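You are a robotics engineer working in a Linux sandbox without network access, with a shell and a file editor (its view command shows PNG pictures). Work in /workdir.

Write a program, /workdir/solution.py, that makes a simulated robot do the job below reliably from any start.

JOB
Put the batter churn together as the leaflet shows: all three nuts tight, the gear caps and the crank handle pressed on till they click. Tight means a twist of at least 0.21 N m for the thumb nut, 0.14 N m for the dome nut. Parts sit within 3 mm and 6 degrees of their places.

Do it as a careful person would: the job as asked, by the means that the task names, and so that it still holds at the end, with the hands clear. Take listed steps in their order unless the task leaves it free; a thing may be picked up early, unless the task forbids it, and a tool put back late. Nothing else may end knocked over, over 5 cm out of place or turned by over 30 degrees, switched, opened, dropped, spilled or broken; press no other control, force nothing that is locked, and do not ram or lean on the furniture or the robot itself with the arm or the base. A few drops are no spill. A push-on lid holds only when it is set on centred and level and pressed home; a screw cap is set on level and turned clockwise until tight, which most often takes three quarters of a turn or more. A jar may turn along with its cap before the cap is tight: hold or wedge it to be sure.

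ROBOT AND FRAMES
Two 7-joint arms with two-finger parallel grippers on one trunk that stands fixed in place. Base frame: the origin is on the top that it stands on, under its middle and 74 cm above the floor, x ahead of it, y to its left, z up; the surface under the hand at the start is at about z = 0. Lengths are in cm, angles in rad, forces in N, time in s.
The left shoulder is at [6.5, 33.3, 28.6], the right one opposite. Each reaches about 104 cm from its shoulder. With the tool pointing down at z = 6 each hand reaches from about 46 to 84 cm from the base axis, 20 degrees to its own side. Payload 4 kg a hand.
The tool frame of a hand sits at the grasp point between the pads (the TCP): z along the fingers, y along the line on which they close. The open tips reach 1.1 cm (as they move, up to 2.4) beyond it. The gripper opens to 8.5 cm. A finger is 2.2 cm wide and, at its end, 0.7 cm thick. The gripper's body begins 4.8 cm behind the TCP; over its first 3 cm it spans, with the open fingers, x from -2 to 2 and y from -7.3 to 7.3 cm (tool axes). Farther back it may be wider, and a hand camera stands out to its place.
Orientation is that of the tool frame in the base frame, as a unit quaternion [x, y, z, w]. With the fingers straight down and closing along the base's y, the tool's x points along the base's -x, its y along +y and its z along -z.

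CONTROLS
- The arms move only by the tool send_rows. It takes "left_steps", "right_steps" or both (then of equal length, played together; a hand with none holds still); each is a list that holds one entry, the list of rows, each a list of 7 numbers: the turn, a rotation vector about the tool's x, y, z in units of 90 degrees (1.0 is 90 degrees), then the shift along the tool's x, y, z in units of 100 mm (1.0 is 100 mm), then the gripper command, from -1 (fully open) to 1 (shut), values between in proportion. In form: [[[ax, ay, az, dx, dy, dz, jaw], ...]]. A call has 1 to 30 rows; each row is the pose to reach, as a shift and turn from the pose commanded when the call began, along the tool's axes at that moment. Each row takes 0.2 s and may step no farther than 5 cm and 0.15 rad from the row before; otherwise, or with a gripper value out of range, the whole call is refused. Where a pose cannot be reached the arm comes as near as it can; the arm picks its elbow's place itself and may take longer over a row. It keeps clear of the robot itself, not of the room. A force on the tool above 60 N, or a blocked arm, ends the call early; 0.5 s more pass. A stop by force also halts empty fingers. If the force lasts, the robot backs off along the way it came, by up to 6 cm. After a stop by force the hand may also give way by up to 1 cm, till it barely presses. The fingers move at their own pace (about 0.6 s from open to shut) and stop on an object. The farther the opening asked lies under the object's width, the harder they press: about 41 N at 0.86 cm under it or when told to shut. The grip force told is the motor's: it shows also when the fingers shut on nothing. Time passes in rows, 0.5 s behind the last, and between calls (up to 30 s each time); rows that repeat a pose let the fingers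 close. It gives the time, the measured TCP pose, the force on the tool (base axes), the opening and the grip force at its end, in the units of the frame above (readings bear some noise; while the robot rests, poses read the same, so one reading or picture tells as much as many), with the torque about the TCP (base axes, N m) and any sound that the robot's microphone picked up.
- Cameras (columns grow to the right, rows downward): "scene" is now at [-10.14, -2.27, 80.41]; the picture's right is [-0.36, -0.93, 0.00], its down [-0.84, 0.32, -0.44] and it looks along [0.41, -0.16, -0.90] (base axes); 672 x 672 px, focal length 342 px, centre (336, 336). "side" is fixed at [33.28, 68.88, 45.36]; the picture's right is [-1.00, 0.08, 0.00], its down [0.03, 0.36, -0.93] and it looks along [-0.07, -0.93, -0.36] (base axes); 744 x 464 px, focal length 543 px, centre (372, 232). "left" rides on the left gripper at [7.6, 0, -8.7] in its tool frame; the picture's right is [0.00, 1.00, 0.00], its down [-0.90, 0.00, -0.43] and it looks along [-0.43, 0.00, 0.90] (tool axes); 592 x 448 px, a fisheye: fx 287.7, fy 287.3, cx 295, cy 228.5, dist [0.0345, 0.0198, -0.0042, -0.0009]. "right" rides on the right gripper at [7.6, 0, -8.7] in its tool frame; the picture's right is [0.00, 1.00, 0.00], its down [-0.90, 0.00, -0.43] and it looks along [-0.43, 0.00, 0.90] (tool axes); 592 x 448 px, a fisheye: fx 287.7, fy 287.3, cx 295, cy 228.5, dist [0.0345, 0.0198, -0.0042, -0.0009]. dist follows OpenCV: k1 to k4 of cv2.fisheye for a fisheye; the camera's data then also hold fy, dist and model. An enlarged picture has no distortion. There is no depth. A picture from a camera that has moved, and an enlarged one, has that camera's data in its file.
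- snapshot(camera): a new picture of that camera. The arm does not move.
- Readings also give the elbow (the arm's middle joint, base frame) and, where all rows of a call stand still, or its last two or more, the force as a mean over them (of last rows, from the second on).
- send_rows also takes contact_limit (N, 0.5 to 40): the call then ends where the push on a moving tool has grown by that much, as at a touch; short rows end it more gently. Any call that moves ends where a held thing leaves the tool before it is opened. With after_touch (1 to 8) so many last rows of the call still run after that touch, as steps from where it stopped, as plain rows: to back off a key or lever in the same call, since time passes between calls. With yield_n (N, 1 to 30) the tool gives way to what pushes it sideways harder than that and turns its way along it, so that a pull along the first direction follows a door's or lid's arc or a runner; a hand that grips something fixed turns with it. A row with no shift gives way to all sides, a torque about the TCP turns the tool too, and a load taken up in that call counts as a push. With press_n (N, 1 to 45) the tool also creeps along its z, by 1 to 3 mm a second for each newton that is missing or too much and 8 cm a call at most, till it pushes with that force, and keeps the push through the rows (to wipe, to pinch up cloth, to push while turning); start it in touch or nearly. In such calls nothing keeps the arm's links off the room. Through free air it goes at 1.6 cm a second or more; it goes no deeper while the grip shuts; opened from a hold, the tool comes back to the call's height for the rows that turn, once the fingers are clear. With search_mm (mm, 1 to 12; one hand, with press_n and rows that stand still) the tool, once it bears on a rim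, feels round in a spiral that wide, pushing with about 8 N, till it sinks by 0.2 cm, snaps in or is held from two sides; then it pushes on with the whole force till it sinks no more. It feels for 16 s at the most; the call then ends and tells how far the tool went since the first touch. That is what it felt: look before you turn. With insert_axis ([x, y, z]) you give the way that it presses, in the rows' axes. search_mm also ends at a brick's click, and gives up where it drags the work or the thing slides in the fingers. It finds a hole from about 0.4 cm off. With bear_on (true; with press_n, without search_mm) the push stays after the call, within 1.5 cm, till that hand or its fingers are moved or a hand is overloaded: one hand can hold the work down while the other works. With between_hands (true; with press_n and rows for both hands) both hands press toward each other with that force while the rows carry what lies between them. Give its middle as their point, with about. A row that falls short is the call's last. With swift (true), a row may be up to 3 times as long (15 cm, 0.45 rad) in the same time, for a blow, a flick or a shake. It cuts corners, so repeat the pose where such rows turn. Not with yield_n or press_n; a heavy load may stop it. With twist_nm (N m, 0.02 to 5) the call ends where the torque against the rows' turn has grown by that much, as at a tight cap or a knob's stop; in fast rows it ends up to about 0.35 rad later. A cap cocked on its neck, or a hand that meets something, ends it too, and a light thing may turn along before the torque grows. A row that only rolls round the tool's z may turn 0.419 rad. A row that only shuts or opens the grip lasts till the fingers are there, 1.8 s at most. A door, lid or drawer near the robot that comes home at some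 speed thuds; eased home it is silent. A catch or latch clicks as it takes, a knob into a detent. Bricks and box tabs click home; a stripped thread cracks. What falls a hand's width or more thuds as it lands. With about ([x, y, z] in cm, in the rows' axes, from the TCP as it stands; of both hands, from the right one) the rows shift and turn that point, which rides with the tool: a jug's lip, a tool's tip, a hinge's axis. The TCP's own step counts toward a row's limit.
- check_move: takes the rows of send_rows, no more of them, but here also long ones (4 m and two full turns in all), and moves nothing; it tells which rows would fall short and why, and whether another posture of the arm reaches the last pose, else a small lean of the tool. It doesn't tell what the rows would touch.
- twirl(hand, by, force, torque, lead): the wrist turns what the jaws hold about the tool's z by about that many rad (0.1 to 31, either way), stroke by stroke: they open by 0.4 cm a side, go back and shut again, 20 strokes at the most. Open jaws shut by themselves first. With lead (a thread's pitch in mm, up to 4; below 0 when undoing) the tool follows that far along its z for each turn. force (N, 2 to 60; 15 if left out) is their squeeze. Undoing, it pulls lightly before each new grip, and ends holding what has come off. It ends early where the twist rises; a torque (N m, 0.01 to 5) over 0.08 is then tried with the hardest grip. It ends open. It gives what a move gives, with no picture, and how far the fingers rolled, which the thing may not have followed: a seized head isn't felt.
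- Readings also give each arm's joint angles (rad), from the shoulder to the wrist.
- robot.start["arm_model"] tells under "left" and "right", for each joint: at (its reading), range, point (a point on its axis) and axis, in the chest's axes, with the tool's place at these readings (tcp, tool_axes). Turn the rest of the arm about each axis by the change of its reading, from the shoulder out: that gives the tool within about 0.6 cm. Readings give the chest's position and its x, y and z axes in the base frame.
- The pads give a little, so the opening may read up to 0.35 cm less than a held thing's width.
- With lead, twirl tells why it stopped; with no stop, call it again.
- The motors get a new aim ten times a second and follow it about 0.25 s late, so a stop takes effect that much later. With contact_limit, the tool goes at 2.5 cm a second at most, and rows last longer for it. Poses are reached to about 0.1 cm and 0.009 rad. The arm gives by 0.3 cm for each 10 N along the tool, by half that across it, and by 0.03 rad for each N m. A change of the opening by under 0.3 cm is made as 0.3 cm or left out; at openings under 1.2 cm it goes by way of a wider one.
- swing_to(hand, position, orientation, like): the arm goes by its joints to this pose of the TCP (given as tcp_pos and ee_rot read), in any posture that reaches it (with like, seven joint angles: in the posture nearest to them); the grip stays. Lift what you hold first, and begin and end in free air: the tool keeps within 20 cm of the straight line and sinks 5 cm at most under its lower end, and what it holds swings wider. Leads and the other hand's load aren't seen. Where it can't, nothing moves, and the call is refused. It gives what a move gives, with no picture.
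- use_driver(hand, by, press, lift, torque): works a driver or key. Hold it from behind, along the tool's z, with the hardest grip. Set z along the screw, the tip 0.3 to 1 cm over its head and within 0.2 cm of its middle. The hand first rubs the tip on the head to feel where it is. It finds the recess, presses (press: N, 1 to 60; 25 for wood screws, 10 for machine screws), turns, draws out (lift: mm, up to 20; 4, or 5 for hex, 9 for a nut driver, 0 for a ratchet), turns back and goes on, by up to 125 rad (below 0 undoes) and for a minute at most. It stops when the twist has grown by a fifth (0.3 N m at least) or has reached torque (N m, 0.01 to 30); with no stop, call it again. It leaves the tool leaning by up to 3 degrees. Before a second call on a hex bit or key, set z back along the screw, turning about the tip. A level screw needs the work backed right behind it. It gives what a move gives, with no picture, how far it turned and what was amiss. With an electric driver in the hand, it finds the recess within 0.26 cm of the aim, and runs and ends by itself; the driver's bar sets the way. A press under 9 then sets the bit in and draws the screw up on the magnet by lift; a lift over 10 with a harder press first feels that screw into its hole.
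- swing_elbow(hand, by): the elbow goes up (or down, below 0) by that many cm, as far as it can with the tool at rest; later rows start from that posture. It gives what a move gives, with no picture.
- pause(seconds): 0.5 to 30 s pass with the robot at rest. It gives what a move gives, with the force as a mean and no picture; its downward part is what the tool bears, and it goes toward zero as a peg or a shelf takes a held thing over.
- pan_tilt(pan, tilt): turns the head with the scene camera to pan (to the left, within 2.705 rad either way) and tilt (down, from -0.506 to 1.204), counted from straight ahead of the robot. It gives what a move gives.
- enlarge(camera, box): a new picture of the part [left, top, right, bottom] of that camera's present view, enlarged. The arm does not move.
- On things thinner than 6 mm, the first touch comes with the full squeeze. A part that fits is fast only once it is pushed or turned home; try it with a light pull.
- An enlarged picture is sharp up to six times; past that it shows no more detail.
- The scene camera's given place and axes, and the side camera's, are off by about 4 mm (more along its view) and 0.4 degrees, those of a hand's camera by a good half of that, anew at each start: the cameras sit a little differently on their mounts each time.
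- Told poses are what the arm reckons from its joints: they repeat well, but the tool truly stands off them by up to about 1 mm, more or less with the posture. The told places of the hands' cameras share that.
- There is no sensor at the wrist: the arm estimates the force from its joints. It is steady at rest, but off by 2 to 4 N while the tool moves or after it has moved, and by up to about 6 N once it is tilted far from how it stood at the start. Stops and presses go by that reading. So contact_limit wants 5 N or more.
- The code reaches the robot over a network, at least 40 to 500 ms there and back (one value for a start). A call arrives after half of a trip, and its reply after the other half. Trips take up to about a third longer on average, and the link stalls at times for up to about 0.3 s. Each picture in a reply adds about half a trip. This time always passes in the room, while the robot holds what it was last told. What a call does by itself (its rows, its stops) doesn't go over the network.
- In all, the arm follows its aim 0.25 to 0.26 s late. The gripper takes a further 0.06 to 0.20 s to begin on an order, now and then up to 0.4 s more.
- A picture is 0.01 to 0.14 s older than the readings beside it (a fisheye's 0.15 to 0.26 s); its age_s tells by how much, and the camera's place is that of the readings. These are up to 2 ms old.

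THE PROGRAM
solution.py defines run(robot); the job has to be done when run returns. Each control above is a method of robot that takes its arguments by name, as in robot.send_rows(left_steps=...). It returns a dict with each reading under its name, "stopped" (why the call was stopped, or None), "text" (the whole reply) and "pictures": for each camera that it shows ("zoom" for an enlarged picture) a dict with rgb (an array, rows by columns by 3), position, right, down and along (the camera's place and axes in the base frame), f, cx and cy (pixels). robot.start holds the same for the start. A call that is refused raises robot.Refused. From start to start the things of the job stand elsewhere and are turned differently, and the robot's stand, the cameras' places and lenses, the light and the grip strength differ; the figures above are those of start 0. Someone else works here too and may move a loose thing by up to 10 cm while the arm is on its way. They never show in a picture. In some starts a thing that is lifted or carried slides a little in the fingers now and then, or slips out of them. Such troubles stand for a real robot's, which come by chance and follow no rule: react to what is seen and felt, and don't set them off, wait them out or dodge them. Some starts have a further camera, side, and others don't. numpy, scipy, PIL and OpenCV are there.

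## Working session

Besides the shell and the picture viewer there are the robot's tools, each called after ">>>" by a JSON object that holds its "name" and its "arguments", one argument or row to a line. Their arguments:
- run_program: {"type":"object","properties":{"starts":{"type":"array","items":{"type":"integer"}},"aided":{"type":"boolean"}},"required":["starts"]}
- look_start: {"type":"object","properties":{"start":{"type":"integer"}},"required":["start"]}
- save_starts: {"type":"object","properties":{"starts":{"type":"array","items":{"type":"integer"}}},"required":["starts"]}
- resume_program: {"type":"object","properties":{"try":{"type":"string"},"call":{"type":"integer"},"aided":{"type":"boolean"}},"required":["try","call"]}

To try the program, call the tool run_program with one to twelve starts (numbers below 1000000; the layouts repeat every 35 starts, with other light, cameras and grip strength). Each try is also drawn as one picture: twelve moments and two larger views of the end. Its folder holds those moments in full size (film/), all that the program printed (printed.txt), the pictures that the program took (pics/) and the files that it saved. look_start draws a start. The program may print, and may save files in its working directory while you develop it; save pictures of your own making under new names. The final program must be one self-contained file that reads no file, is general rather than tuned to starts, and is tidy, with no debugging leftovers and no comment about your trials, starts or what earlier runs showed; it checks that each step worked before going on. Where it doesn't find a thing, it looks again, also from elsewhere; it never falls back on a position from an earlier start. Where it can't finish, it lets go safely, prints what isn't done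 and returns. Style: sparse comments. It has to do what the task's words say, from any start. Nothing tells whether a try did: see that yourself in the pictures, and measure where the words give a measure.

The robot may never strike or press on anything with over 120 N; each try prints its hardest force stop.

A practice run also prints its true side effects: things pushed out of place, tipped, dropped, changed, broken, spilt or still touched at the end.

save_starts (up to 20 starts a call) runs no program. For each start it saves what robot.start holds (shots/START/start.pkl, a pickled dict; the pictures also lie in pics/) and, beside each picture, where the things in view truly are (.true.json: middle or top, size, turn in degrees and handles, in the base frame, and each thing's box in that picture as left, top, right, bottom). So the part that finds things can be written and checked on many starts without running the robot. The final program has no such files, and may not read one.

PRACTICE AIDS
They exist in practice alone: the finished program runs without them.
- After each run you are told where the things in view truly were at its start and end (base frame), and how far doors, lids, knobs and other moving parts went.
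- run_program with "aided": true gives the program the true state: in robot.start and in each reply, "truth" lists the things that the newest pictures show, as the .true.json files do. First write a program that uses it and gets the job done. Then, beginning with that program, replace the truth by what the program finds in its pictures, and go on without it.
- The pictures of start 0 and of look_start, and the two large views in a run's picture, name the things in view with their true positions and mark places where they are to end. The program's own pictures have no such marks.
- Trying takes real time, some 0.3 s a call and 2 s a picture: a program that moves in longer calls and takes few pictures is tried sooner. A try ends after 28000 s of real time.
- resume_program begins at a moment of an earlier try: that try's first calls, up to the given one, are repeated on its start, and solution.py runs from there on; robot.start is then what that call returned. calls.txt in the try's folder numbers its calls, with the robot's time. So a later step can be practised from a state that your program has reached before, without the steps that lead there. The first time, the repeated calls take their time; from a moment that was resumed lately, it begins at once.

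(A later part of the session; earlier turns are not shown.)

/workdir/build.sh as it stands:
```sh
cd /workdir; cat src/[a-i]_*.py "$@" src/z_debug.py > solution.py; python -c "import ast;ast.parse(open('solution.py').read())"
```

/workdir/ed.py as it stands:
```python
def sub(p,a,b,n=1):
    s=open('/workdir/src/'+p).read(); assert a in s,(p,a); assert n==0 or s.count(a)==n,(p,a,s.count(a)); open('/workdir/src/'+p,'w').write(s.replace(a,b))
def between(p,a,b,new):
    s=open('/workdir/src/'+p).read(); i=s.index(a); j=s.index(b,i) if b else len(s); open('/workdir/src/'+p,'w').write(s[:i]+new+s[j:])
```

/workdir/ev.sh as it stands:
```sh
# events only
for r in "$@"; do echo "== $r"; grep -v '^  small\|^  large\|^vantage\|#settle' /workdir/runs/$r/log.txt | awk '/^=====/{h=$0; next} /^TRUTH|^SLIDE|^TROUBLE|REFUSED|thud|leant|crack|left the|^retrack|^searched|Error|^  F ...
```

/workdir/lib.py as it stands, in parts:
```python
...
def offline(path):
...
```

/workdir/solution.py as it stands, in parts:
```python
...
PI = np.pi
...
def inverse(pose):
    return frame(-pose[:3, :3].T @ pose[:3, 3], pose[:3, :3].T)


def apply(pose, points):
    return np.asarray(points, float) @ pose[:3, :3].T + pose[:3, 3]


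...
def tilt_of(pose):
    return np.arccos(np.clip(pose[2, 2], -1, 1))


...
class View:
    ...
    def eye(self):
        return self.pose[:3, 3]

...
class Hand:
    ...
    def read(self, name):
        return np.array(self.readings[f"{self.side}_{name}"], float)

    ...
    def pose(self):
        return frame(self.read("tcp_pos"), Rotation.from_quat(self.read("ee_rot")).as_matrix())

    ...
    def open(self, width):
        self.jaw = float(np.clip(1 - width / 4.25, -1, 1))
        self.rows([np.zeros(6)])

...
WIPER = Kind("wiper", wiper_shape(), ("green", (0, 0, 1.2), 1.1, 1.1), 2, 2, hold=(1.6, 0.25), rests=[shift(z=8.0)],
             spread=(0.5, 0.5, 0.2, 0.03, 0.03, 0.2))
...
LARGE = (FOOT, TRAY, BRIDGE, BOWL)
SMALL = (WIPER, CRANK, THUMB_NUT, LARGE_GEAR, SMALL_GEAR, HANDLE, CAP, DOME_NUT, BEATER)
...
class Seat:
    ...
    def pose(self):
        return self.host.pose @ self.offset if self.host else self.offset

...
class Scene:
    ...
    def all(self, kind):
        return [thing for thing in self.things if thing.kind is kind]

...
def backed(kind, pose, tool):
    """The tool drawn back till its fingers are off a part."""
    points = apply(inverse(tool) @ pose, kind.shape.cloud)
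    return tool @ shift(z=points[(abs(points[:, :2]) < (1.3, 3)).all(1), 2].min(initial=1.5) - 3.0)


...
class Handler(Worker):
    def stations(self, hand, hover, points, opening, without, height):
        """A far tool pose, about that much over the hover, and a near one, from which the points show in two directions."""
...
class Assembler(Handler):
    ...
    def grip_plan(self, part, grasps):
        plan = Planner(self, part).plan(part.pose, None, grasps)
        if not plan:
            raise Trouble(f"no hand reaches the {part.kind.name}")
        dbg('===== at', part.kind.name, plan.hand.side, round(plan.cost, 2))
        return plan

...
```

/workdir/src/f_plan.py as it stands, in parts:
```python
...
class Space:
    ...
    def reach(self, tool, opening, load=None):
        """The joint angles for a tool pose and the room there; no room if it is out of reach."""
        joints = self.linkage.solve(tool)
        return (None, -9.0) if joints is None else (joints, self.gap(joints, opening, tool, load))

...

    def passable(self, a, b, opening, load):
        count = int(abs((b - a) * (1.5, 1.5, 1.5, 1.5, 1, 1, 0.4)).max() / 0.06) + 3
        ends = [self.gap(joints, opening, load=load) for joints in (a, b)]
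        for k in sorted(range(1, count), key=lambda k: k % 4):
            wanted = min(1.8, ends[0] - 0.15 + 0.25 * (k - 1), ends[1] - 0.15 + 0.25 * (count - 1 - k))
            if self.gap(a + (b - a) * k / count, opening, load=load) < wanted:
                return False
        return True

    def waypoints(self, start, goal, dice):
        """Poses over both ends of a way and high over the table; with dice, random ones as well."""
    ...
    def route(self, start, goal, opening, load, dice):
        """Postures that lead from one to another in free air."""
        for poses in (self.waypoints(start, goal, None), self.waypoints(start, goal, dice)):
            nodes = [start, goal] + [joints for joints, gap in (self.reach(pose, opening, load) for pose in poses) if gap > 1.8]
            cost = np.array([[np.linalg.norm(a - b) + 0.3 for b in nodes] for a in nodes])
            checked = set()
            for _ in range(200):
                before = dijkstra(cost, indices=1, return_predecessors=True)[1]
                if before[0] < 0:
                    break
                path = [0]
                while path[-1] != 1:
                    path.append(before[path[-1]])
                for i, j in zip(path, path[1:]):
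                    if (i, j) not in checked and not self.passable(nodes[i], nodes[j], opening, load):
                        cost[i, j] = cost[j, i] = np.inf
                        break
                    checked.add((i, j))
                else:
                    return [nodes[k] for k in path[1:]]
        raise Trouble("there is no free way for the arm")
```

```bash
cd /workdir && python - <<'E'
from ed import *
sub('f_plan.py','def passable(self, a, b, opening, load):','def passable(self, a, b, opening, load, margin):')
sub('f_plan.py','wanted = min(1.8, ends','wanted = min(margin, ends')
sub('f_plan.py','''        for poses in (self.waypoints(start, goal, None), self.waypoints(start, goal, dice)):
            nodes = [start, goal] + [joints for joints, gap in (self.reach(pose, opening, load) for pose in poses) if gap > 1.8]
''','''        for margin, dice in ((1.8, None), (1.8, dice), (0.6, dice)):
            stops = (self.reach(pose, opening, load) for pose in self.waypoints(start, goal, dice))
            nodes = [start, goal] + [joints for joints, gap in stops if gap > margin]
''')
sub('f_plan.py','nodes[j], opening, load):','nodes[j], opening, load, margin):')
E
sh build.sh; python -m pyflakes solution.py 2>&1 | head; cat > p3.py <<'E'
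exec(open('lib.py').read())
import time
w=offline('022_start5/ck_gearcap2.pkl')
for t in w.scene.all(WIPER):
    t0=time.time(); p=w.grip_plan(t,WIPER.usual); print(p.hand.side,p.cost,PI-tilt_of(p.grasp),time.time()-t0)
    print([x[:3,3] for x in w.stations(p.hand, backed(WIPER,t.pose,t.pose@p.grasp), apply(t.pose, WIPER.outline.edges[::4, 0]),3.3,[t],5.5)])
for k in LARGE+SMALL:
    if k.hold: print(k.name,[round((inverse(g.pose)@backed(k,np.eye(4),g.pose))[2,3],1) for g in k.usual[::len(k.sides)]],end='; ')
E
python p3.py
```

```text
python3.13: No module named pyflakes
left 0.752675930298523 1.673712859417975e-06 0.5466628074645996
[array([ 25.92, -15.82,  21.92]), array([ 29.42, -22.82,  16.42])]
left 0.8771943079669323 1.6803330611381284e-06 0.5202052593231201
[array([20.61, -4.4 , 21.92]), array([ 24.11, -11.4 ,  16.42])]
bridge [np.float64(-4.3), np.float64(-4.2), np.float64(-4.0), np.float64(-3.8), np.float64(-3.6), np.float64(-4.1), np.float64(-3.9)]; bowl [np.float64(-2.9), np.float64(-2.9), np.float64(-2.9), np.float64(-2.9), np.float64(-3.4), np.float64(-2.9), np.float64(-2.9)]; wiper [np.float64(-2.3), np.float64(-2.3), np.float64(-2.2), np.float64(-2.2), np.float64(-2.2), np.float64(-2.2), np.float64(-2.2)]; crank arm [np.float64(-1.6), np.float64(-1.7), np.float64(-1.7), np.float64(-1.8), np.float64(-1.9), np.float64(-1.7), np.float64(-1.8)]; thumb nut [np.float64(-1.6), np.float64(-1.7), np.float64(-1.7), np.float64(-1.8), np.float64(-1.9), np.float64(-1.7), np.float64(-1.8)]; large gear [np.float64(-1.6), np.float64(-1.6), np.float64(-1.6), np.float64(-1.6), np.float64(-1.6), np.float64(-1.6), np.float64(-1.6)]; small gear [np.float64(-2.1), np.float64(-2.1), np.float64(-2.2), np.float64(-2.2), np.float64(-2.3), np.float64(-2.2), np.float64(-2.2)]; crank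 handle [np.float64(-3.0), np.float64(-2.9), np.float64(-2.8), np.float64(-2.8), np.float64(-2.8), np.float64(-2.9), np.float64(-2.8)]; gear cap [np.float64(-1.7), np.float64(-1.6), np.float64(-1.5), np.float64(-1.5), np.float64(-1.5), np.float64(-1.6), np.float64(-1.6)]; dome nut [np.float64(-2.2), np.float64(-2.2), np.float64(-2.1), np.float64(-2.1), np.float64(-2.1), np.float64(-2.2), np.float64(-2.2)]; beater [np.float64(-2.5), np.float64(-2.3), np.float64(-2.3), np.float64(-2.1), np.float64(-2.0), np.float64(-2.0), np.float64(-1.9)]; 
```

>>> {"name": "run_program", "arguments": {
  "starts": [9,10,11,12,13,14,15,16,17,18,19,4],
  "aided": true
}}

```text
start 9: the program ran to its end; ended at 1855 s after 734 calls; force stops 0; side effects: none; picture: runs/023_start9/film.png
truly, at the start (base frame, cm): churn foot middle [30.1, -18.8, 6.3], turned -98.0 degrees; steel mixing bowl middle [42.9, 6.8, 3.8], turned -88.0 degrees; churn bridge middle [17.0, 14.5, 4.8], turned -106.0 degrees; wire beater middle [48.3, -33.1, 1.6], turned -142.0 degrees; bowl wiper middle [41.1, -55.9, 5.3], turned -72.0 degrees; small gear middle [17.7, -40.4, 1.3], turned -88.0 degrees; wire beater middle [55.0, -47.9, 1.8], turned -93.0 degrees; bowl wiper middle [42.7, -61.1, 5.3], turned -72.0 degrees; small gear middle [17.8, -46.0, 1.3], turned -88.0 degrees; large gear middle [26.3, -51.6, 2.7], turned -88.0 degrees; crank arm middle [24.3, -60.6, 1.7], turned -88.0 degrees; gear cap middle [23.0, -40.3, 1.1], turned -88.0 degrees; thumb nut middle [18.0, -51.6, 1.0], turned -88.0 degrees; gear cap middle [23.1, -45.2, 1.1], turned -88.0 degrees; thumb nut middle [18.2, -57.4, 1.0], turned -88.0 degrees; crank handle middle [18.4, -63.0, 2.2], turned -88.0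 degrees
truly, at the end (base frame, cm): churn foot middle [30.1, -18.8, 6.3], turned -98.0 degrees; steel mixing bowl middle [30.0, -18.8, 5.2], turned -128.0 degrees; churn bridge middle [30.1, -18.7, 13.9], turned -98.0 degrees; wire beater middle [29.6, -22.1, 8.5], turned 23.0 degrees; bowl wiper middle [29.2, -25.0, 8.9], turned 83.0 degrees; small gear middle [30.5, -15.4, 13.0], turned -98.0 degrees; wire beater middle [30.5, -15.4, 8.5], turned -8.0 degrees; bowl wiper middle [30.9, -12.5, 8.9], turned 82.0 degrees; small gear middle [29.7, -22.2, 13.0], turned -67.0 degrees; large gear middle [30.1, -18.7, 14.4], turned -99.0 degrees; crank arm middle [30.5, -16.1, 16.7], turned 80.0 degrees; gear cap middle [30.5, -15.4, 14.6], turned -56.0 degrees; thumb nut middle [28.6, -29.5, 12.0], turned -62.0 degrees; gear cap middle [29.6, -22.1, 14.6], turned -112.0 degrees; thumb nut middle [31.5, -8.0, 12.0], turned -34.0 degrees; crank handle middle [31.1, -12.8, 18.1], turned 18.0 degrees
The churn is assembled.

start 10: the program ran to its end; ended at 1174 s after 399 calls; force stops 0; side effects: none; picture: runs/023_start10/film.png
truly, at the start (base frame, cm): churn foot middle [31.1, -17.6, 6.3], turned 47.0 degrees; steel mixing bowl middle [35.7, 18.3, 3.8], turned 90.0 degrees; churn bridge middle [15.5, 19.0, 5.2], turned 87.0 degrees; wire beater middle [53.9, -62.5, 1.8], turned -18.0 degrees; bowl wiper middle [44.0, -58.3, 5.3], turned -80.0 degrees; small gear middle [17.8, -44.6, 1.3], turned -80.0 degrees; wire beater middle [42.9, -52.2, 6.6], turned -80.0 degrees; bowl wiper middle [45.0, -63.7, 5.3], turned -80.0 degrees; small gear middle [18.7, -50.1, 1.3], turned -80.0 degrees; large gear middle [27.9, -54.5, 2.7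], turned -80.0 degrees; crank arm middle [27.2, -63.7, 1.7], turned -80.0 degrees; gear cap middle [23.0, -43.7, 1.1], turned -80.0 degrees; thumb nut middle [19.7, -55.6, 1.0], turned -80.0 degrees; gear cap middle [23.9, -48.6, 1.1], turned -80.0 degrees; thumb nut middle [20.7, -61.4, 1.0], turned -80.0 degrees; crank handle middle [21.7, -66.9, 2.2], turned -80.0 degrees
truly, at the end (base frame, cm): churn foot middle [31.1, -17.6, 6.3], turned 47.0 degrees; steel mixing bowl middle [31.1, -17.7, 5.2], turned 82.0 degrees; churn bridge middle [31.2, -17.5, 13.9], turned 48.0 degrees; wire beater middle [53.9, -62.5, 1.8], turned -18.0 degrees; bowl wiper middle [39.9, -30.0, 0.8], turned 0.0 degrees; small gear middle [17.8, -44.6, 1.3], turned -80.0 degrees; wire beater middle [42.9, -52.2, 6.6], turned -80.0 degrees; bowl wiper middle [45.0, -63.7, 5.3], turned -80.0 degrees; small gear middle [18.7, -50.1, 1.3], turned -80.0 degrees; large gear middle [27.9, -54.5, 2.7], turned -80.0 degrees; crank arm middle [27.2, -63.7, 1.7], turned -80.0 degrees; gear cap middle [23.0, -43.7, 1.1], turned -80.0 degrees; thumb nut middle [23.8, -25.5, 12.0], turned 56.0 degrees; gear cap middle [23.9, -48.6, 1.1], turned -80.0 degrees; thumb nut middle [38.5, -9.6, 12.0], turned 71.0 degrees; crank handle middle [21.7, -66.9, 2.2], turned -80.0 degrees
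Trouble: the bowl has slipped out of the fingers
Trouble: the wiper cannot be brought over its place
Trouble: the wiper cannot be brought over its place
Trouble: the wiper cannot be brought over its place
Trouble: the wiper is not where it was
Trouble: the wiper is not where it was
Trouble: the wiper is not where it was
Trouble: the wiper is not where it was
Stopped, as it went wrong 7 times. Not done: wipers, beaters, small gears, gear caps, large gear, crank arm, dome nut, crank handle.

start 11: the program ran to its end; ended at 1819 s after 777 calls; force stops 0; side effects: none; picture: runs/023_start11/film.png
truly, at the start (base frame, cm): churn foot middle [25.2, 15.5, 6.3], turned -94.0 degrees; steel mixing bowl middle [34.5, 52.9, 3.8], turned -116.0 degrees; churn bridge middle [16.1, 46.3, 5.3], turned -86.0 degrees; wire beater middle [51.0, -22.9, 1.6], turned 149.0 degrees; bowl wiper middle [40.3, -14.0, 5.3], turned -83.0 degrees; small gear middle [18.9, -4.4, 1.3], turned -86.0 degrees; wire beater middle [27.8, -39.7, 1.6], turned 118.0 degrees; bowl wiper middle [41.0, -19.5, 5.3], turned -83.0 degrees; small gear middle [19.2, -10.0, 1.3], turned -86.0 degrees; large gear middle [27.9, -15.4, 2.7], turned -86.0 degrees; crank arm middle [26.2, -24.4, 1.7], turned -86.0 degrees; gear cap middle [24.2, -4.1, 1.1], turned -86.0 degrees; thumb nut middle [19.6, -15.6, 1.0], turned -86.0 degrees; gear cap middle [24.5, -9.1, 1.1], turned -86.0 degrees; thumb nut middle [20.0, -21.4, 1.0], turned -86.0 degrees; crank handle middle [20.3, -27.0, 2.2], turned -86.0 degrees
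truly, at the end (base frame, cm): churn foot middle [25.2, 15.5, 6.3], turned -94.0 degrees; steel mixing bowl middle [25.2, 15.5, 5.2], turned 147.0 degrees; churn bridge middle [25.2, 15.5, 13.9], turned -94.0 degrees; wire beater middle [24.9, 12.1, 8.5], turned -33.0 degrees; bowl wiper middle [25.6, 21.7, 8.9], turned -93.0 degrees; small gear middle [24.9, 12.1, 13.0], turned -123.0 degrees; wire beater middle [25.4, 18.9, 8.5], turned -2.0 degrees; bowl wiper middle [24.7, 9.2, 8.9], turned -93.0 degrees; small gear middle [25.4, 18.9, 13.0], turned -2.0 degrees; large gear middle [25.2, 15.4, 14.4], turned -4.0 degrees; crank arm middle [25.0, 12.8, 16.7], turned -95.0 degrees; gear cap middle [25.4, 18.9, 14.6], turned -59.0 degrees; thumb nut middle [26.0, 26.3, 12.0], turned -105.0 degrees; gear cap middle [24.9, 12.1, 14.6], turned -115.0 degrees; thumb nut middle [24.5, 4.7, 12.0], turned -149.0 degrees; crank handle middle [24.7, 9.5, 18.1], turned -102.0 degrees
Trouble: the beater has shifted in the fingers
Trouble: there is no free way for the arm
Trouble: there is no free way for the arm
Trouble: there is no free way for the arm
Trouble: the beater is caught
Trouble: a wiper stays askew
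The churn is assembled.

start 12: the program ran to its end; ended at 2245 s after 901 calls; force stops 0; side effects: none; picture: runs/023_start12/film.png
truly, at the start (base frame, cm): churn foot middle [37.1, 9.7, 6.3], turned -107.0 degrees; steel mixing bowl middle [43.4, 36.0, 3.8], turned -103.0 degrees; churn bridge middle [18.0, 19.0, 3.7], turned 78.0 degrees; wire beater middle [58.0, -36.0, 1.6], turned 167.0 degrees; bowl wiper middle [46.4, -24.0, 5.3], turned -90.0 degrees; small gear middle [27.6, -10.0, 1.3], turned -90.0 degrees; wire beater middle [11.1, -12.3, 1.6], turned -176.0 degrees; bowl wiper middle [46.4, -29.5, 5.3], turned -90.0 degrees; small gear middle [27.6, -15.6, 1.3], turned -90.0 degrees; large gear middle [35.9, -21.5, 2.7], turned -90.0 degrees; crank arm middle [33.6, -30.4, 1.7], turned -90.0 degrees; gear cap middle [32.9, -10.0, 1.1], turned -90.0 degrees; thumb nut middle [27.6, -21.2, 1.0], turned -90.0 degrees; gear cap middle [32.9, -15.0, 1.1], turned -90.0 degrees; thumb nut middle [27.6, -27.0, 1.0], turned -90.0 degrees; crank handle middle [27.6, -32.6, 2.2], turned -90.0 degrees
truly, at the end (base frame, cm): churn foot middle [37.1, 9.7, 6.3], turned -107.0 degrees; steel mixing bowl middle [37.0, 9.6, 5.2], turned -132.0 degrees; churn bridge middle [37.1, 9.7, 13.9], turned 72.0 degrees; wire beater middle [38.1, 12.9, 8.5], turned 21.0 degrees; bowl wiper middle [38.9, 15.7, 8.9], turned -107.0 degrees; small gear middle [36.0, 6.6, 13.0], turned -118.0 degrees; wire beater middle [36.0, 6.5, 8.5], turned 62.0 degrees; bowl wiper middle [35.1, 3.7, 8.9], turned 75.0 degrees; small gear middle [38.1, 12.9, 13.0], turned -70.0 degrees; large gear middle [37.0, 9.7, 14.4], turned -18.0 degrees;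 crank arm middle [36.2, 7.2, 16.7], turned -110.0 degrees; gear cap middle [38.1, 12.9, 14.6], turned -84.0 degrees; thumb nut middle [40.3, 20.0, 12.0], turned -118.0 degrees; gear cap middle [36.0, 6.5, 14.6], turned -69.0 degrees; thumb nut middle [33.8, -0.6, 12.0], turned -14.0 degrees; crank handle middle [35.1, 4.1, 18.1], turned -52.0 degrees
Trouble: the beater is not where it was
Trouble: the beater seems to lie where no hand can take it
Trouble: the beater has shifted in the fingers
The churn is assembled.

start 13: the program ran to its end; ended at 1157 s after 478 calls; force stops 0; side effects: none; picture: runs/023_start13/film.png
truly, at the start (base frame, cm): churn foot middle [36.8, 7.4, 6.3], turned 174.0 degrees; steel mixing bowl middle [42.4, 44.8, 3.8], turned -77.0 degrees; churn bridge middle [19.5, 34.6, 4.4], turned 63.0 degrees; wire beater middle [44.0, -42.2, 1.6], turned -104.0 degrees; bowl wiper middle [45.4, -21.4, 5.3], turned -93.0 degrees; small gear middle [25.5, -6.9, 1.3], turned -91.0 degrees; wire beater middle [60.5, -19.8, 1.7], turned -49.0 degrees; bowl wiper middle [45.1, -26.8, 5.3], turned -93.0 degrees; small gear middle [25.3, -12.5, 1.3], turned -91.0 degrees; large gear middle [33.5, -18.6, 2.7], turned -91.0 degrees; crank arm middle [31.0, -27.5, 1.7], turned -91.0 degrees; gear cap middle [30.8, -7.1, 1.1], turned -91.0 degrees; thumb nut middle [25.2, -18.1, 1.0], turned -91.0 degrees; gear cap middle [30.7, -12.1, 1.1], turned -91.0 degrees; thumb nut middle [25.1, -23.9, 1.0], turned -91.0 degrees; crank handle middle [25.0, -29.5, 2.2], turned -91.0 degrees
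truly, at the end (base frame, cm): churn foot middle [36.8, 7.4, 6.3], turned 174.0 degrees; steel mixing bowl middle [36.9, 7.5, 5.5], turned -126.0 degrees; churn bridge middle [36.9, 7.4, 13.9], turned -6.0 degrees; wire beater middle [52.6, -37.9, 1.8], turned -150.0 degrees; bowl wiper middle [43.2, 6.8, 8.9], turned -5.0 degrees; small gear middle [25.5, -6.9, 1.3], turned -91.0 degrees; wire beater middle [60.5, -19.8, 1.7], turned -49.0 degrees; bowl wiper middle [30.6, 8.1, 8.9], turned 174.0 degrees; small gear middle [25.3, -12.5, 1.3], turned -91.0 degrees; large gear middle [33.5, -18.6, 2.7], turned -91.0 degrees; crank arm middle [31.0, -27.5, 1.7], turned -91.0 degrees; gear cap middle [30.8, -7.1, 1.1], turned -91.0 degrees; thumb nut middle [47.6, 6.4, 12.0], turned -135.0 degrees; gear cap middle [30.7, -12.1, 1.1], turned -91.0 degrees; thumb nut middle [26.1, 8.5, 12.0], turned -45.0 degrees; crank handle middle [25.0, -29.5, 2.2], turned -91.0 degrees
Trouble: the thumb nut is not where it was
Trouble: the beater has shifted in the fingers
Trouble: the beater cannot be brought over its place
Trouble: the beater cannot be brought over its place
Trouble: the fingers met something at the beater
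Trouble: the fingers met something at the beater
Trouble: the fingers met something at the beater
Trouble: the fingers met something at the beater
Stopped, as it went wrong 7 times. Not done: beaters, small gears, gear caps, large gear, crank arm, dome nut, crank handle.

start 14: the program ran to its end; ended at 1717 s after 710 calls; force stops 0; side effects: none; picture: runs/023_start14/film.png
truly, at the start (base frame, cm): churn foot middle [30.0, 16.4, 6.3], turned 175.0 degrees; steel mixing bowl middle [38.2, 38.5, 3.8], turned -87.0 degrees; churn bridge middle [18.1, 49.3, 4.4], turned -121.0 degrees; wire beater middle [20.8, -0.2, 1.6], turned -129.0 degrees; bowl wiper middle [44.0, -26.8, 5.3], turned -95.0 degrees; small gear middle [25.4, -8.5, 1.3], turned -89.0 degrees; wire beater middle [59.0, -22.0, 1.6], turned -7.0 degrees; bowl wiper middle [43.5, -32.2, 5.3], turned -95.0 degrees; small gear middle [25.5, -14.1, 1.3], turned -89.0 degrees; large gear middle [33.9, -20.0, 2.7], turned -89.0 degrees; crank arm middle [31.6, -28.9, 1.7], turned -89.0 degrees; gear cap middle [30.7, -8.5, 1.1], turned -89.0 degrees; thumb nut middle [25.6, -19.7, 1.0], turned -89.0 degrees; gear cap middle [30.8, -13.5, 1.1], turned -89.0 degrees; thumb nut middle [25.6, -25.5, 1.0], turned -89.0 degrees; crank handle middle [25.7, -31.1, 2.2], turned -89.0 degrees
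truly, at the end (base frame, cm): churn foot middle [29.9, 16.4, 6.3], turned 175.0 degrees; steel mixing bowl middle [30.0, 16.4, 5.2], turned -138.0 degrees; churn bridge middle [29.9, 16.4, 13.9], turned -5.0 degrees; wire beater middle [33.3, 16.1, 8.5], turned -89.0 degrees; bowl wiper middle [23.6, 17.0, 8.9], turned 173.0 degrees; small gear middle [33.3, 16.1, 13.0], turned 1.0 degrees; wire beater middle [26.5, 16.8, 8.5], turned 145.0 degrees; bowl wiper middle [36.2, 15.9, 8.9], turned 175.0 degrees; small gear middle [26.5, 16.8, 13.0], turned -125.0 degrees; large gear middle [29.9, 16.4, 14.4], turned -5.0 degrees; crank arm middle [32.6, 16.2, 16.7], turned -6.0 degrees; gear cap middle [26.5, 16.8, 14.6], turned -82.0 degrees; thumb nut middle [19.2, 17.5, 12.0], turned -152.0 degrees; gear cap middle [33.3, 16.1, 14.6], turned -46.0 degrees; thumb nut middle [40.7, 15.4, 12.0], turned 17.0 degrees; crank handle middle [35.9, 15.8, 18.1], turned -10.0 degrees
The churn is assembled.

start 15: the program ran to its end; ended at 2297 s after 899 calls; force stops 0; side effects: none; picture: runs/023_start15/film.png
truly, at the start (base frame, cm): churn foot middle [35.2, -4.9, 6.3], turned -92.0 degrees; steel mixing bowl middle [41.3, 22.1, 3.8], turned -83.0 degrees; churn bridge middle [16.4, 14.0, 5.3], turned -122.0 degrees; wire beater middle [47.7, -4.6, 1.8], turned -7.0 degrees; bowl wiper middle [47.8, -41.5, 5.3], turned -82.0 degrees; small gear middle [25.7, -27.6, 1.3], turned -87.0 degrees; wire beater middle [43.6, -18.1, 1.8], turned 99.0 degrees; bowl wiper middle [48.5, -47.0, 5.3], turned -82.0 degrees; small gear middle [26.0, -33.2, 1.3], turned -87.0 degrees; large gear middle [34.6, -38.6, 2.7], turned -87.0 degrees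; crank arm middle [32.8, -47.6, 1.7], turned -87.0 degrees; gear cap middle [31.0, -27.3, 1.1], turned -87.0 degrees; thumb nut middle [26.3, -38.8, 1.0], turned -87.0 degrees; gear cap middle [31.2, -32.3, 1.1], turned -87.0 degrees; thumb nut middle [26.6, -44.5, 1.0], turned -87.0 degrees; crank handle middle [26.9, -50.1, 2.2], turned -87.0 degrees
truly, at the end (base frame, cm): churn foot middle [35.2, -4.9, 6.3], turned -92.0 degrees; steel mixing bowl middle [35.1, -4.9, 5.2], turned -117.0 degrees; churn bridge middle [35.2, -5.0, 13.9], turned -92.0 degrees; wire beater middle [35.3, -1.6, 8.5], turned 86.0 degrees; bowl wiper middle [34.9, -11.3, 8.9], turned 88.0 degrees; small gear middle [35.0, -8.4, 13.0], turned -92.0 degrees; wire beater middle [35.0, -8.4, 8.5], turned 178.0 degrees; bowl wiper middle [35.4, 1.4, 8.9], turned 88.0 degrees; small gear middle [35.3, -1.6, 13.0], turned -4.0 degrees; large gear middle [35.1, -5.0, 14.4], turned -3.0 degrees; crank arm middle [35.3, -2.3, 16.7], turned 85.0 degrees; gear cap middle [35.3, -1.6, 14.6], turned -71.0 degrees; thumb nut middle [35.6, 5.9, 12.0], turned -30.0 degrees; gear cap middle [35.0, -8.4, 14.6], turned -119.0 degrees; thumb nut middle [34.8, -15.7, 12.0], turned -25.0 degrees; crank handle middle [35.6, 1.0, 18.1], turned 16.0 degrees
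Trouble: the beater is not where it was
Trouble: the beater has slipped out of the fingers
The churn is assembled.

start 16: the program ran to its end; ended at 2077 s after 845 calls; force stops 0; side effects: none; picture: runs/023_start16/film.png
truly, at the start (base frame, cm): churn foot middle [42.6, -11.4, 6.3], turned -84.0 degrees; steel mixing bowl middle [38.0, 18.2, 3.8], turned 31.0 degrees; churn bridge middle [12.4, 1.4, 4.7], turned 108.0 degrees; wire beater middle [26.2, -25.4, 1.8], turned 169.0 degrees; bowl wiper middle [45.3, -49.7, 5.3], turned -90.0 degrees; small gear middle [23.0, -38.7, 1.3], turned -83.0 degrees; wire beater middle [66.1, -47.0, 1.6], turned 171.0 degrees; bowl wiper middle [45.4, -55.2, 5.3], turned -90.0 degrees; small gear middle [23.7, -44.2, 1.3], turned -83.0 degrees; large gear middle [32.7, -49.0, 2.7], turned -83.0 degrees; crank arm middle [31.5, -58.1, 1.7], turned -83.0 degrees; gear cap middle [28.2, -38.0, 1.1], turned -83.0 degrees; thumb nut middle [24.4, -49.8, 1.0], turned -83.0 degrees; gear cap middle [28.9, -42.9, 1.1], turned -83.0 degrees; thumb nut middle [25.1, -55.5, 1.0], turned -83.0 degrees; crank handle middle [25.9, -61.1, 2.2], turned -83.0 degrees
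truly, at the end (base frame, cm): churn foot middle [42.6, -11.4, 6.3], turned -84.0 degrees; steel mixing bowl middle [42.6, -11.5, 5.2], turned -6.0 degrees; churn bridge middle [42.7, -11.4, 13.9], turned -84.0 degrees; wire beater middle [43.1, -14.8, 8.5], turned -38.0 degrees; bowl wiper middle [43.5, -17.7, 8.9], turned 97.0 degrees; small gear middle [43.1, -14.8, 13.0], turned -32.0 degrees; wire beater middle [42.4, -8.0, 8.5], turned 50.0 degrees; bowl wiper middle [42.0, -5.1, 8.9], turned 96.0 degrees; small gear middle [42.5, -8.0, 13.0], turned 50.0 degrees; large gear middle [42.7, -11.3, 14.4], turned -84.0 degrees; crank arm middle [42.5, -8.7, 16.7], turned 94.0 degrees; gear cap middle [43.1, -14.8, 14.6], turned -102.0 degrees; thumb nut middle [41.5, -0.6, 12.0], turned -64.0 degrees; gear cap middle [42.4, -8.0, 14.6], turned -124.0 degrees; thumb nut middle [43.8, -22.1, 12.0], turned -48.0 degrees; crank handle middle [42.3, -5.4, 18.1], turned 1.0 degrees
Trouble: the thumb nut has slipped out of the fingers
Trouble: the beater has slipped out of the fingers
Trouble: the beater has moved
Trouble: the fingers met something at the beater
The churn is assembled.

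start 17: the program ran to its end; ended at 1880 s after 797 calls; force stops 0; side effects: none; picture: runs/023_start17/film.png
truly, at the start (base frame, cm): churn foot middle [31.8, 9.6, 6.3], turned -84.0 degrees; steel mixing bowl middle [41.8, 36.5, 3.8], turned -92.0 degrees; churn bridge middle [21.4, 46.2, 4.4], turned -103.0 degrees; wire beater middle [46.7, 0.1, 1.8], turned 133.0 degrees; bowl wiper middle [43.9, -28.3, 5.3], turned -96.0 degrees; small gear middle [16.6, -14.8, 1.3], turned -72.0 degrees; wire beater middle [65.3, -22.6, 1.6], turned -39.0 degrees; bowl wiper middle [43.3, -33.7, 5.3], turned -96.0 degrees; small gear middle [18.3, -20.1, 1.3], turned -72.0 degrees; large gear middle [28.1, -23.2, 2.7], turned -72.0 degrees; crank arm middle [28.6, -32.3, 1.7], turned -72.0 degrees; gear cap middle [21.6, -13.2, 1.1], turned -72.0 degrees; thumb nut middle [20.1, -25.5, 1.0], turned -72.0 degrees; gear cap middle [23.2, -17.9, 1.1], turned -72.0 degrees; thumb nut middle [21.9, -31.0, 1.0], turned -72.0 degrees; crank handle middle [23.6, -36.3, 2.2], turned -72.0 degrees
truly, at the end (base frame, cm): churn foot middle [31.8, 9.6, 6.3], turned -84.0 degrees; steel mixing bowl middle [31.8, 9.5, 5.2], turned -149.0 degrees; churn bridge middle [31.9, 9.6, 13.9], turned -84.0 degrees; wire beater middle [32.3, 6.2, 8.5], turned -174.0 degrees; bowl wiper middle [31.2, 15.9, 8.9], turned -84.0 degrees; small gear middle [32.3, 6.2, 13.0], turned 6.0 degrees; wire beater middle [31.6, 13.0, 8.5], turned 51.0 degrees; bowl wiper middle [32.5, 3.3, 8.9], turned -85.0 degrees; small gear middle [31.6, 13.0, 13.0], turned -39.0 degrees; large gear middle [31.8, 9.6, 14.4], turned -88.0 degrees; crank arm middle [32.0, 6.9,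 16.7], turned -88.0 degrees; gear cap middle [32.3, 6.2, 14.6], turned -6.0 degrees; thumb nut middle [30.7, 20.3, 12.0], turned -97.0 degrees; gear cap middle [31.6, 13.0, 14.6], turned -22.0 degrees; thumb nut middle [33.0, -1.2, 12.0], turned -32.0 degrees; crank handle middle [32.1, 3.6, 18.1], turned -72.0 degrees
Trouble: the beater has moved
Trouble: the fingers met something at the small gear
Trouble: the fingers met something at the small gear
Trouble: the fingers met something at the small gear
Trouble: the small gear is not where it was
The churn is assembled.

start 18: the program ran to its end; ended at 1245 s after 374 calls; force stops 0; side effects: none; picture: runs/023_start18/film.png
truly, at the start (base frame, cm): churn foot middle [33.4, -20.5, 6.3], turned -90.0 degrees; steel mixing bowl middle [42.1, 9.7, 3.8], turned -70.0 degrees; churn bridge middle [14.3, 4.9, 5.3], turned -113.0 degrees; wire beater middle [46.2, -19.6, 1.6], turned -129.0 degrees; bowl wiper middle [46.0, -54.6, 5.3], turned -90.0 degrees; small gear middle [23.1, -42.7, 1.3], turned -79.0 degrees; wire beater middle [58.9, -55.4, 1.6], turned -43.0 degrees; bowl wiper middle [45.9, -60.1, 5.3], turned -90.0 degrees; small gear middle [24.2, -48.2, 1.3], turned -79.0 degrees; large gear middle [33.5, -52.3, 2.7], turned -79.0 degrees; crank arm middle [33.0, -61.5, 1.7], turned -79.0 degrees; gear cap middle [28.3, -41.7, 1.1], turned -79.0 degrees; thumb nut middle [25.3, -53.7, 1.0], turned -79.0 degrees; gear cap middle [29.3, -46.6, 1.1], turned -79.0 degrees; thumb nut middle [26.5, -59.4, 1.0], turned -79.0 degrees; crank handle middle [27.6, -64.9, 2.2], turned -79.0 degrees
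truly, at the end (base frame, cm): churn foot middle [33.4, -20.5, 6.3], turned -90.0 degrees; steel mixing bowl middle [33.5, -20.5, 5.2], turned -76.0 degrees; churn bridge middle [19.0, -33.6, 1.9], turned 134.0 degrees; wire beater middle [46.2, -19.6, 1.6], turned -129.0 degrees; bowl wiper middle [46.0, -54.6, 5.3], turned -90.0 degrees; small gear middle [23.1, -42.7, 1.3], turned -79.0 degrees; wire beater middle [58.9, -55.4, 1.6], turned -43.0 degrees; bowl wiper middle [45.9, -60.1, 5.3], turned -90.0 degrees; small gear middle [24.2, -48.2, 1.3], turned -79.0 degrees; large gear middle [33.5, -52.3, 2.7], turned -79.0 degrees; crank arm middle [33.0, -61.5, 1.7], turned -79.0 degrees; gear cap middle [28.3, -41.7, 1.1], turned -79.0 degrees; thumb nut middle [25.3, -53.7, 1.0], turned -79.0 degrees; gear cap middle [29.3, -46.6, 1.1], turned -79.0 degrees; thumb nut middle [26.5, -59.4, 1.0], turned -79.0 degrees; crank handle middle [27.6, -64.9, 2.2], turned -79.0 degrees
Trouble: the bridge has shifted in the fingers
Trouble: the bridge has slipped out of the fingers
Trouble: the bridge is not where it was
Trouble: no bridge is to be seen
Trouble: no bridge is to be seen
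Trouble: no bridge is to be seen
Trouble: no bridge is to be seen
Stopped, as it went wrong 7 times. Not done: bridge, thumb nuts, wipers, beaters, small gears, gear caps, large gear, crank arm, dome nut, crank handle.

start 19: the program ran to its end; ended at 1965 s after 805 calls; force stops 0; side effects: none; picture: runs/023_start19/film.png
truly, at the start (base frame, cm): churn foot middle [23.6, -17.8, 6.3], turned 173.0 degrees; steel mixing bowl middle [33.7, 6.9, 3.8], turned -103.0 degrees; churn bridge middle [12.2, 12.2, 4.6], turned -107.0 degrees; wire beater middle [49.3, -70.1, 1.6], turned -41.0 degrees; bowl wiper middle [46.4, -54.0, 5.3], turned -90.0 degrees; small gear middle [26.3, -42.6, 1.3], turned -107.0 degrees; wire beater middle [58.3, -54.1, 1.6], turned 42.0 degrees; bowl wiper middle [46.4, -59.5, 5.3], turned -90.0 degrees; small gear middle [24.7, -47.9, 1.3], turned -107.0 degrees; large gear middle [30.8, -56.0, 2.7], turned -107.0 degrees; crank arm middle [26.0, -63.8, 1.7], turned -107.0 degrees; gear cap middle [31.4, -44.2, 1.1], turned -107.0 degrees; thumb nut middle [23.0, -53.3, 1.0], turned -107.0 degrees; gear cap middle [29.9, -48.9, 1.1], turned -107.0 degrees; thumb nut middle [21.3, -58.8, 1.0], turned -107.0 degrees; crank handle middle [19.6, -64.2, 2.2], turned -107.0 degrees
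truly, at the end (base frame, cm): churn foot middle [23.6, -17.7, 6.3], turned 173.0 degrees; steel mixing bowl middle [23.5, -17.7, 5.2], turned -143.0 degrees; churn bridge middle [23.6, -17.7, 13.9], turned 173.0 degrees; wire beater middle [20.2, -17.4, 8.5], turned -63.0 degrees; bowl wiper middle [17.3, -17.0, 8.9], turned -7.0 degrees; small gear middle [20.2, -17.3, 13.0], turned -65.0 degrees; wire beater middle [27.0, -18.1, 8.5], turned -143.0 degrees; bowl wiper middle [29.8, -18.4, 8.9], turned -6.0 degrees; small gear middle [27.0, -18.0, 13.0], turned -52.0 degrees; large gear middle [23.6, -17.7, 14.4], turned -7.0 degrees; crank arm middle [26.2, -18.1, 16.7], turned -8.0 degrees; gear cap middle [27.0, -18.1, 14.6], turned 35.0 degrees; thumb nut middle [12.9, -16.5, 12.0], turned -17.0 degrees; gear cap middle [20.2, -17.4, 14.6], turned -81.0 degrees; thumb nut middle [34.3, -19.0, 12.0], turned -50.0 degrees; crank handle middle [29.5, -18.6, 18.1], turned -18.0 degrees
Trouble: the bridge is not where it was
Trouble: the gear cap is not where it was
The churn is assembled.

start 4: the program ran to its end; ended at 2166 s after 936 calls; force stops 0; side effects: none; picture: runs/023_start4/film.png
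truly, at the start (base frame, cm): churn foot middle [26.5, 6.7, 6.3], turned 11.0 degrees; steel mixing bowl middle [44.6, 44.7, 3.8], turned -69.0 degrees; churn bridge middle [21.1, 33.0, 3.7], turned 88.0 degrees; wire beater middle [48.1, 22.8, 1.8], turned 127.0 degrees; bowl wiper middle [45.3, -29.3, 5.3], turned -90.0 degrees; small gear middle [24.7, -13.0, 1.3], turned -102.0 degrees; wire beater middle [59.9, -21.6, 1.6], turned 161.0 degrees; bowl wiper middle [45.3, -34.8, 5.3], turned -90.0 degrees; small gear middle [23.5, -18.4, 1.3], turned -102.0 degrees; large gear middle [30.5, -25.9, 2.7], turned -102.0 degrees; crank arm middle [26.4, -34.2, 1.7], turned -102.0 degrees; gear cap middle [29.9, -14.0, 1.1], turned -102.0 degrees; thumb nut middle [22.4, -23.9, 1.0], turned -102.0 degrees; gear cap middle [28.8, -18.9, 1.1], turned -102.0 degrees; thumb nut middle [21.2, -29.6, 1.0], turned -102.0 degrees; crank handle middle [20.1, -35.1, 2.2], turned -102.0 degrees
truly, at the end (base frame, cm): churn foot middle [26.5, 6.7, 6.3], turned 11.0 degrees; steel mixing bowl middle [26.5, 6.8, 5.2], turned -172.0 degrees; churn bridge middle [26.5, 6.7, 13.9], turned 11.0 degrees; wire beater middle [23.2, 6.0, 8.5], turned 99.0 degrees; bowl wiper middle [32.8, 7.9, 8.9], turned -169.0 degrees; small gear middle [23.2, 6.0, 13.0], turned 11.0 degrees; wire beater middle [29.8, 7.3, 8.5], turned -110.0 degrees; bowl wiper middle [20.4, 5.5, 8.9], turned 11.0 degrees; small gear middle [29.8, 7.3, 13.0], turned -110.0 degrees; large gear middle [26.5, 6.7, 14.4], turned 10.0 degrees; crank arm middle [23.9, 6.3, 16.7], turned -171.0 degrees; gear cap middle [23.2, 6.0, 14.6], turned -73.0 degrees; thumb nut middle [37.1, 8.7, 12.0], turned -136.0 degrees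; gear cap middle [29.8, 7.3, 14.6], turned -117.0 degrees; thumb nut middle [15.9, 4.7, 12.0], turned -164.0 degrees; crank handle middle [20.6, 5.7, 18.1], turned -89.0 degrees
Trouble: the bowl is not where it was
Trouble: the bridge is not where it was
Trouble: the beater is not where it was
Trouble: the beater is not where it was
Trouble: the beater lies awkwardly
Trouble: the beater is not rightly in the fingers
Trouble: the fingers met something at the beater
Trouble: the beater is not where it was
Trouble: the beater is not rightly in the fingers
Trouble: the beater is not rightly in the fingers
Trouble: the beater is not rightly in the fingers
Trouble: the beater is not rightly in the fingers
Trouble: the beater is not rightly in the fingers
Trouble: there is no free way for the arm
Trouble: there is no free way for the arm
The churn is assembled.
```

```bash
cd /workdir && W=175 sh ev.sh 023_start10 023_start18 | grep -v 'TROUBLE no bridge' | head -48
```

```text
== 023_start10
===== bowl right 0.41 lean 0.12 [35.8 18.18 3.79]
SLIDE 115 steel mixing bowl [0.09 7.58 4.64] -> [6.48 4.29 19.39] at [41.4 0. 3.8] 88.0 0
 #115 t254 r swing [33.25, -3.99, 22.62] F [-1.8, -1.4, 0.1] w 0.0 33.8 STOP stopped (right hand): the held thing left the tool; the commanded pose is now the measured one 
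TROUBLE the bowl has slipped out of the fingers
===== bowl right 0.53 lean 0.12 [41.44 0.07 3.75]
TRUTH 129 steel mixing bowl [41.4, 0.0, 3.8] 88.0 0 -> [41.6, 0.1, 3.8] 89.0 0
TRUTH 149 steel mixing bowl [31.1, -17.6, 5.6] 82.0 1 -> [31.1, -17.6, 5.2] 82.0 0
===== at thumb nut right 0.0
===== at thumb nut left 0.0
===== wiper right 1.54 lean 0.0 [43.85 -58.4 5.2]
TROUBLE the wiper cannot be brought over its place
TROUBLE the wiper cannot be brought over its place
TROUBLE the wiper cannot be brought over its place
TRUTH 321 bowl wiper [42.4, -30.0, 4.7] -1.0 9 -> [39.9, -30.0, 0.8] 0.0 88
===== wiper right 2.6 lean 0.0 [41.98 -30.04 4.76]
TROUBLE the wiper is not where it was
===== wiper right 2.58 lean 0.0 [38.82 -30.06 5.23]
TROUBLE the wiper is not where it was
===== wiper left 2.24 lean 0.0 [36.52 -30.19 5.26]
TROUBLE the wiper is not where it was
===== wiper right 2.54 lean 0.0 [36.32 -30.1 5.27]
TROUBLE the wiper is not where it was
real 1448 cpu 178 calls 399 pics 145
== 023_start18
TRUTH-MISS gear cap [34. -64.7 1.1] 0.63 err [4.73 -18.1 -0.05] tilt 0/0 yaw 0/-79.0
===== bowl right 0.4 lean 0.12 [42.07 9.58 3.55]
TRUTH 128 steel mixing bowl [42.1, 9.7, 3.8] -70.0 0 -> [42.1, 9.5, 3.8] -72.0 0
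===== bridge right 0.52 lean 0.0 [13.95 4.97 5.06]
TROUBLE the bridge has shifted in the fingers
SLIDE 170 churn bridge [0.09 0.02 5.07] -> [0.85 -0.04 5.3] at [28.6 -9.6 16.2] -158.0 17
SLIDE 171 churn bridge [0.85 -0.04 5.3] -> [-12.24 3.02 22.85] at [19. -33.6 1.9] 134.0 117
 #171 t339 r swing [29.99, -27.42, 24.75] F [1.3, 1.2, -0.2] w 0.0 18.4 STOP stopped (right hand): the held thing left the tool; the commanded pose is now the measured one 
TROUBLE the bridge has slipped out of the fingers
===== bridge right 1.06 lean 0.0 [21.96 -30.62 5.46]
TROUBLE the bridge is not where it was
real 1799 cpu 481 calls 374 pics 159
```

```bash
cd /workdir && for s in 10 15 16 18; do echo == $s; grep -B5 'slipped out' runs/023_start$s/log.txt | grep -v '^ R' | sed 's/  */ /g; s/\[ /[/g; s/ \]/]/g' | cut -c1-200; done
```

```text
== 10
 #111 t246 r send_ 9r j1.00 {'contact_limit': 20} [28.17, 20.89, 12.04] F [0.0, -2.9, -1.5] w 0.29 37.2 
held 60 [0.79, 0.81, 0.84] 0 [0.01 0.19 -0.01 -0.01 0.01 -0.05]
 #114 t252 r swing [29.25, 10.88, 19.94] F [-2.5, 0.1, -2.0] w 0.29 37.6 
SLIDE 115 steel mixing bowl [0.09 7.58 4.64] -> [6.48 4.29 19.39] at [41.4 0. 3.8] 88.0 0
 #115 t254 r swing [33.25, -3.99, 22.62] F [-1.8, -1.4, 0.1] w 0.0 33.8 STOP stopped (right hand): the held thing left the tool; the commanded pose is now the measured one 
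TROUBLE the bowl has slipped out of the fingers
== 15
 #523 t1424 r send_ 1r j0.44 [40.68, 23.23, 4.21] F [0.4, 0.2, -1.0] w 2.4 0.1 
 #524 t1426 r send_ 6r j0.44 {'contact_limit': 9} [41.86, 24.27, 2.95] F [1.0, -0.7, -0.3] w 2.4 0.0 
 #525 t1427 r send_ 1r j1.00 [41.85, 24.26, 2.96] F [1.0, -0.8, -0.3] w 0.72 25.3 
grip 0.72
 #526 t1429 r send_ 9r j1.00 {'contact_limit': 20} [41.82, 24.33, 6.43] F [1.0, 0.0, -1.9] w 0.0 20.7 STOP row 8 (right hand): the held thing left the tool; the commanded pose is now the measured one 
TROUBLE the beater has slipped out of the fingers
== 16
 #253 t630 r send_ 5r j-0.05 {'contact_limit': 9} [24.64, -49.87, 3.12] F [0.0, -0.7, -0.2] w 4.47 0.1 
TRUTH 254 thumb nut [24.4, -49.8, 1.0] -83.0 0 -> [24.4, -49.8, 1.0] -86.0 1
 #254 t632 r send_ 1r j1.00 [24.67, -49.87, 3.16] F [-0.3, -0.3, 0.7] w 2.68 39.3 
grip 2.68
 #255 t635 r send_ 10r j1.00 {'contact_limit': 20} [24.68, -49.88, 7.6] F [-2.3, -0.2, -1.4] w 0.0 30.2 STOP row 10 (right hand): the held thing left the tool; the commanded pose is now the measured o
TROUBLE the thumb nut has slipped out of the fingers
--
 #423 t1122 l send_ 9r j1.00 {'contact_limit': 20} [27.3, -19.13, 7.85] F [-0.1, 1.1, -0.4] w 0.68 38.8 
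held 171 [0.5, 0.64, 0.58] 1 [0.01 0.03 0. 0.48 0.04 0.28]
 #426 t1130 l swing [15.86, -14.19, 9.86] F [-2.1, 0.5, 1.1] w 0.68 38.6 
SLIDE 427 wire beater [4.47 -0.05 4.79] -> [6.83 3.65 10.86] at [10.2 -6.3 1.6] -65.0 85
 #427 t1133 l swing [18.46, -8.15, 11.91] F [0.3, 0.7, 3.0] w 0.0 31.4 STOP stopped (left hand): the held thing left the tool; the commanded pose is now the measured one 
TROUBLE the beater has slipped out of the fingers
== 18
 #169 t332 r send_ 10r j1.00 {'contact_limit': 20} [14.07, 4.97, 16.67] F [1.1, -0.2, -5.5] w 0.8 21.9 
SLIDE 170 churn bridge [0.09 0.02 5.07] -> [0.85 -0.04 5.3] at [28.6 -9.6 16.2] -158.0 17
 #170 t336 r swing [28.61, -10.33, 21.52] F [0.4, 2.8, -4.3] w 0.56 20.7 
SLIDE 171 churn bridge [0.85 -0.04 5.3] -> [-12.24 3.02 22.85] at [19. -33.6 1.9] 134.0 117
 #171 t339 r swing [29.99, -27.42, 24.75] F [1.3, 1.2, -0.2] w 0.0 18.4 STOP stopped (right hand): the held thing left the tool; the commanded pose is now the measured one 
TROUBLE the bridge has slipped out of the fingers
```

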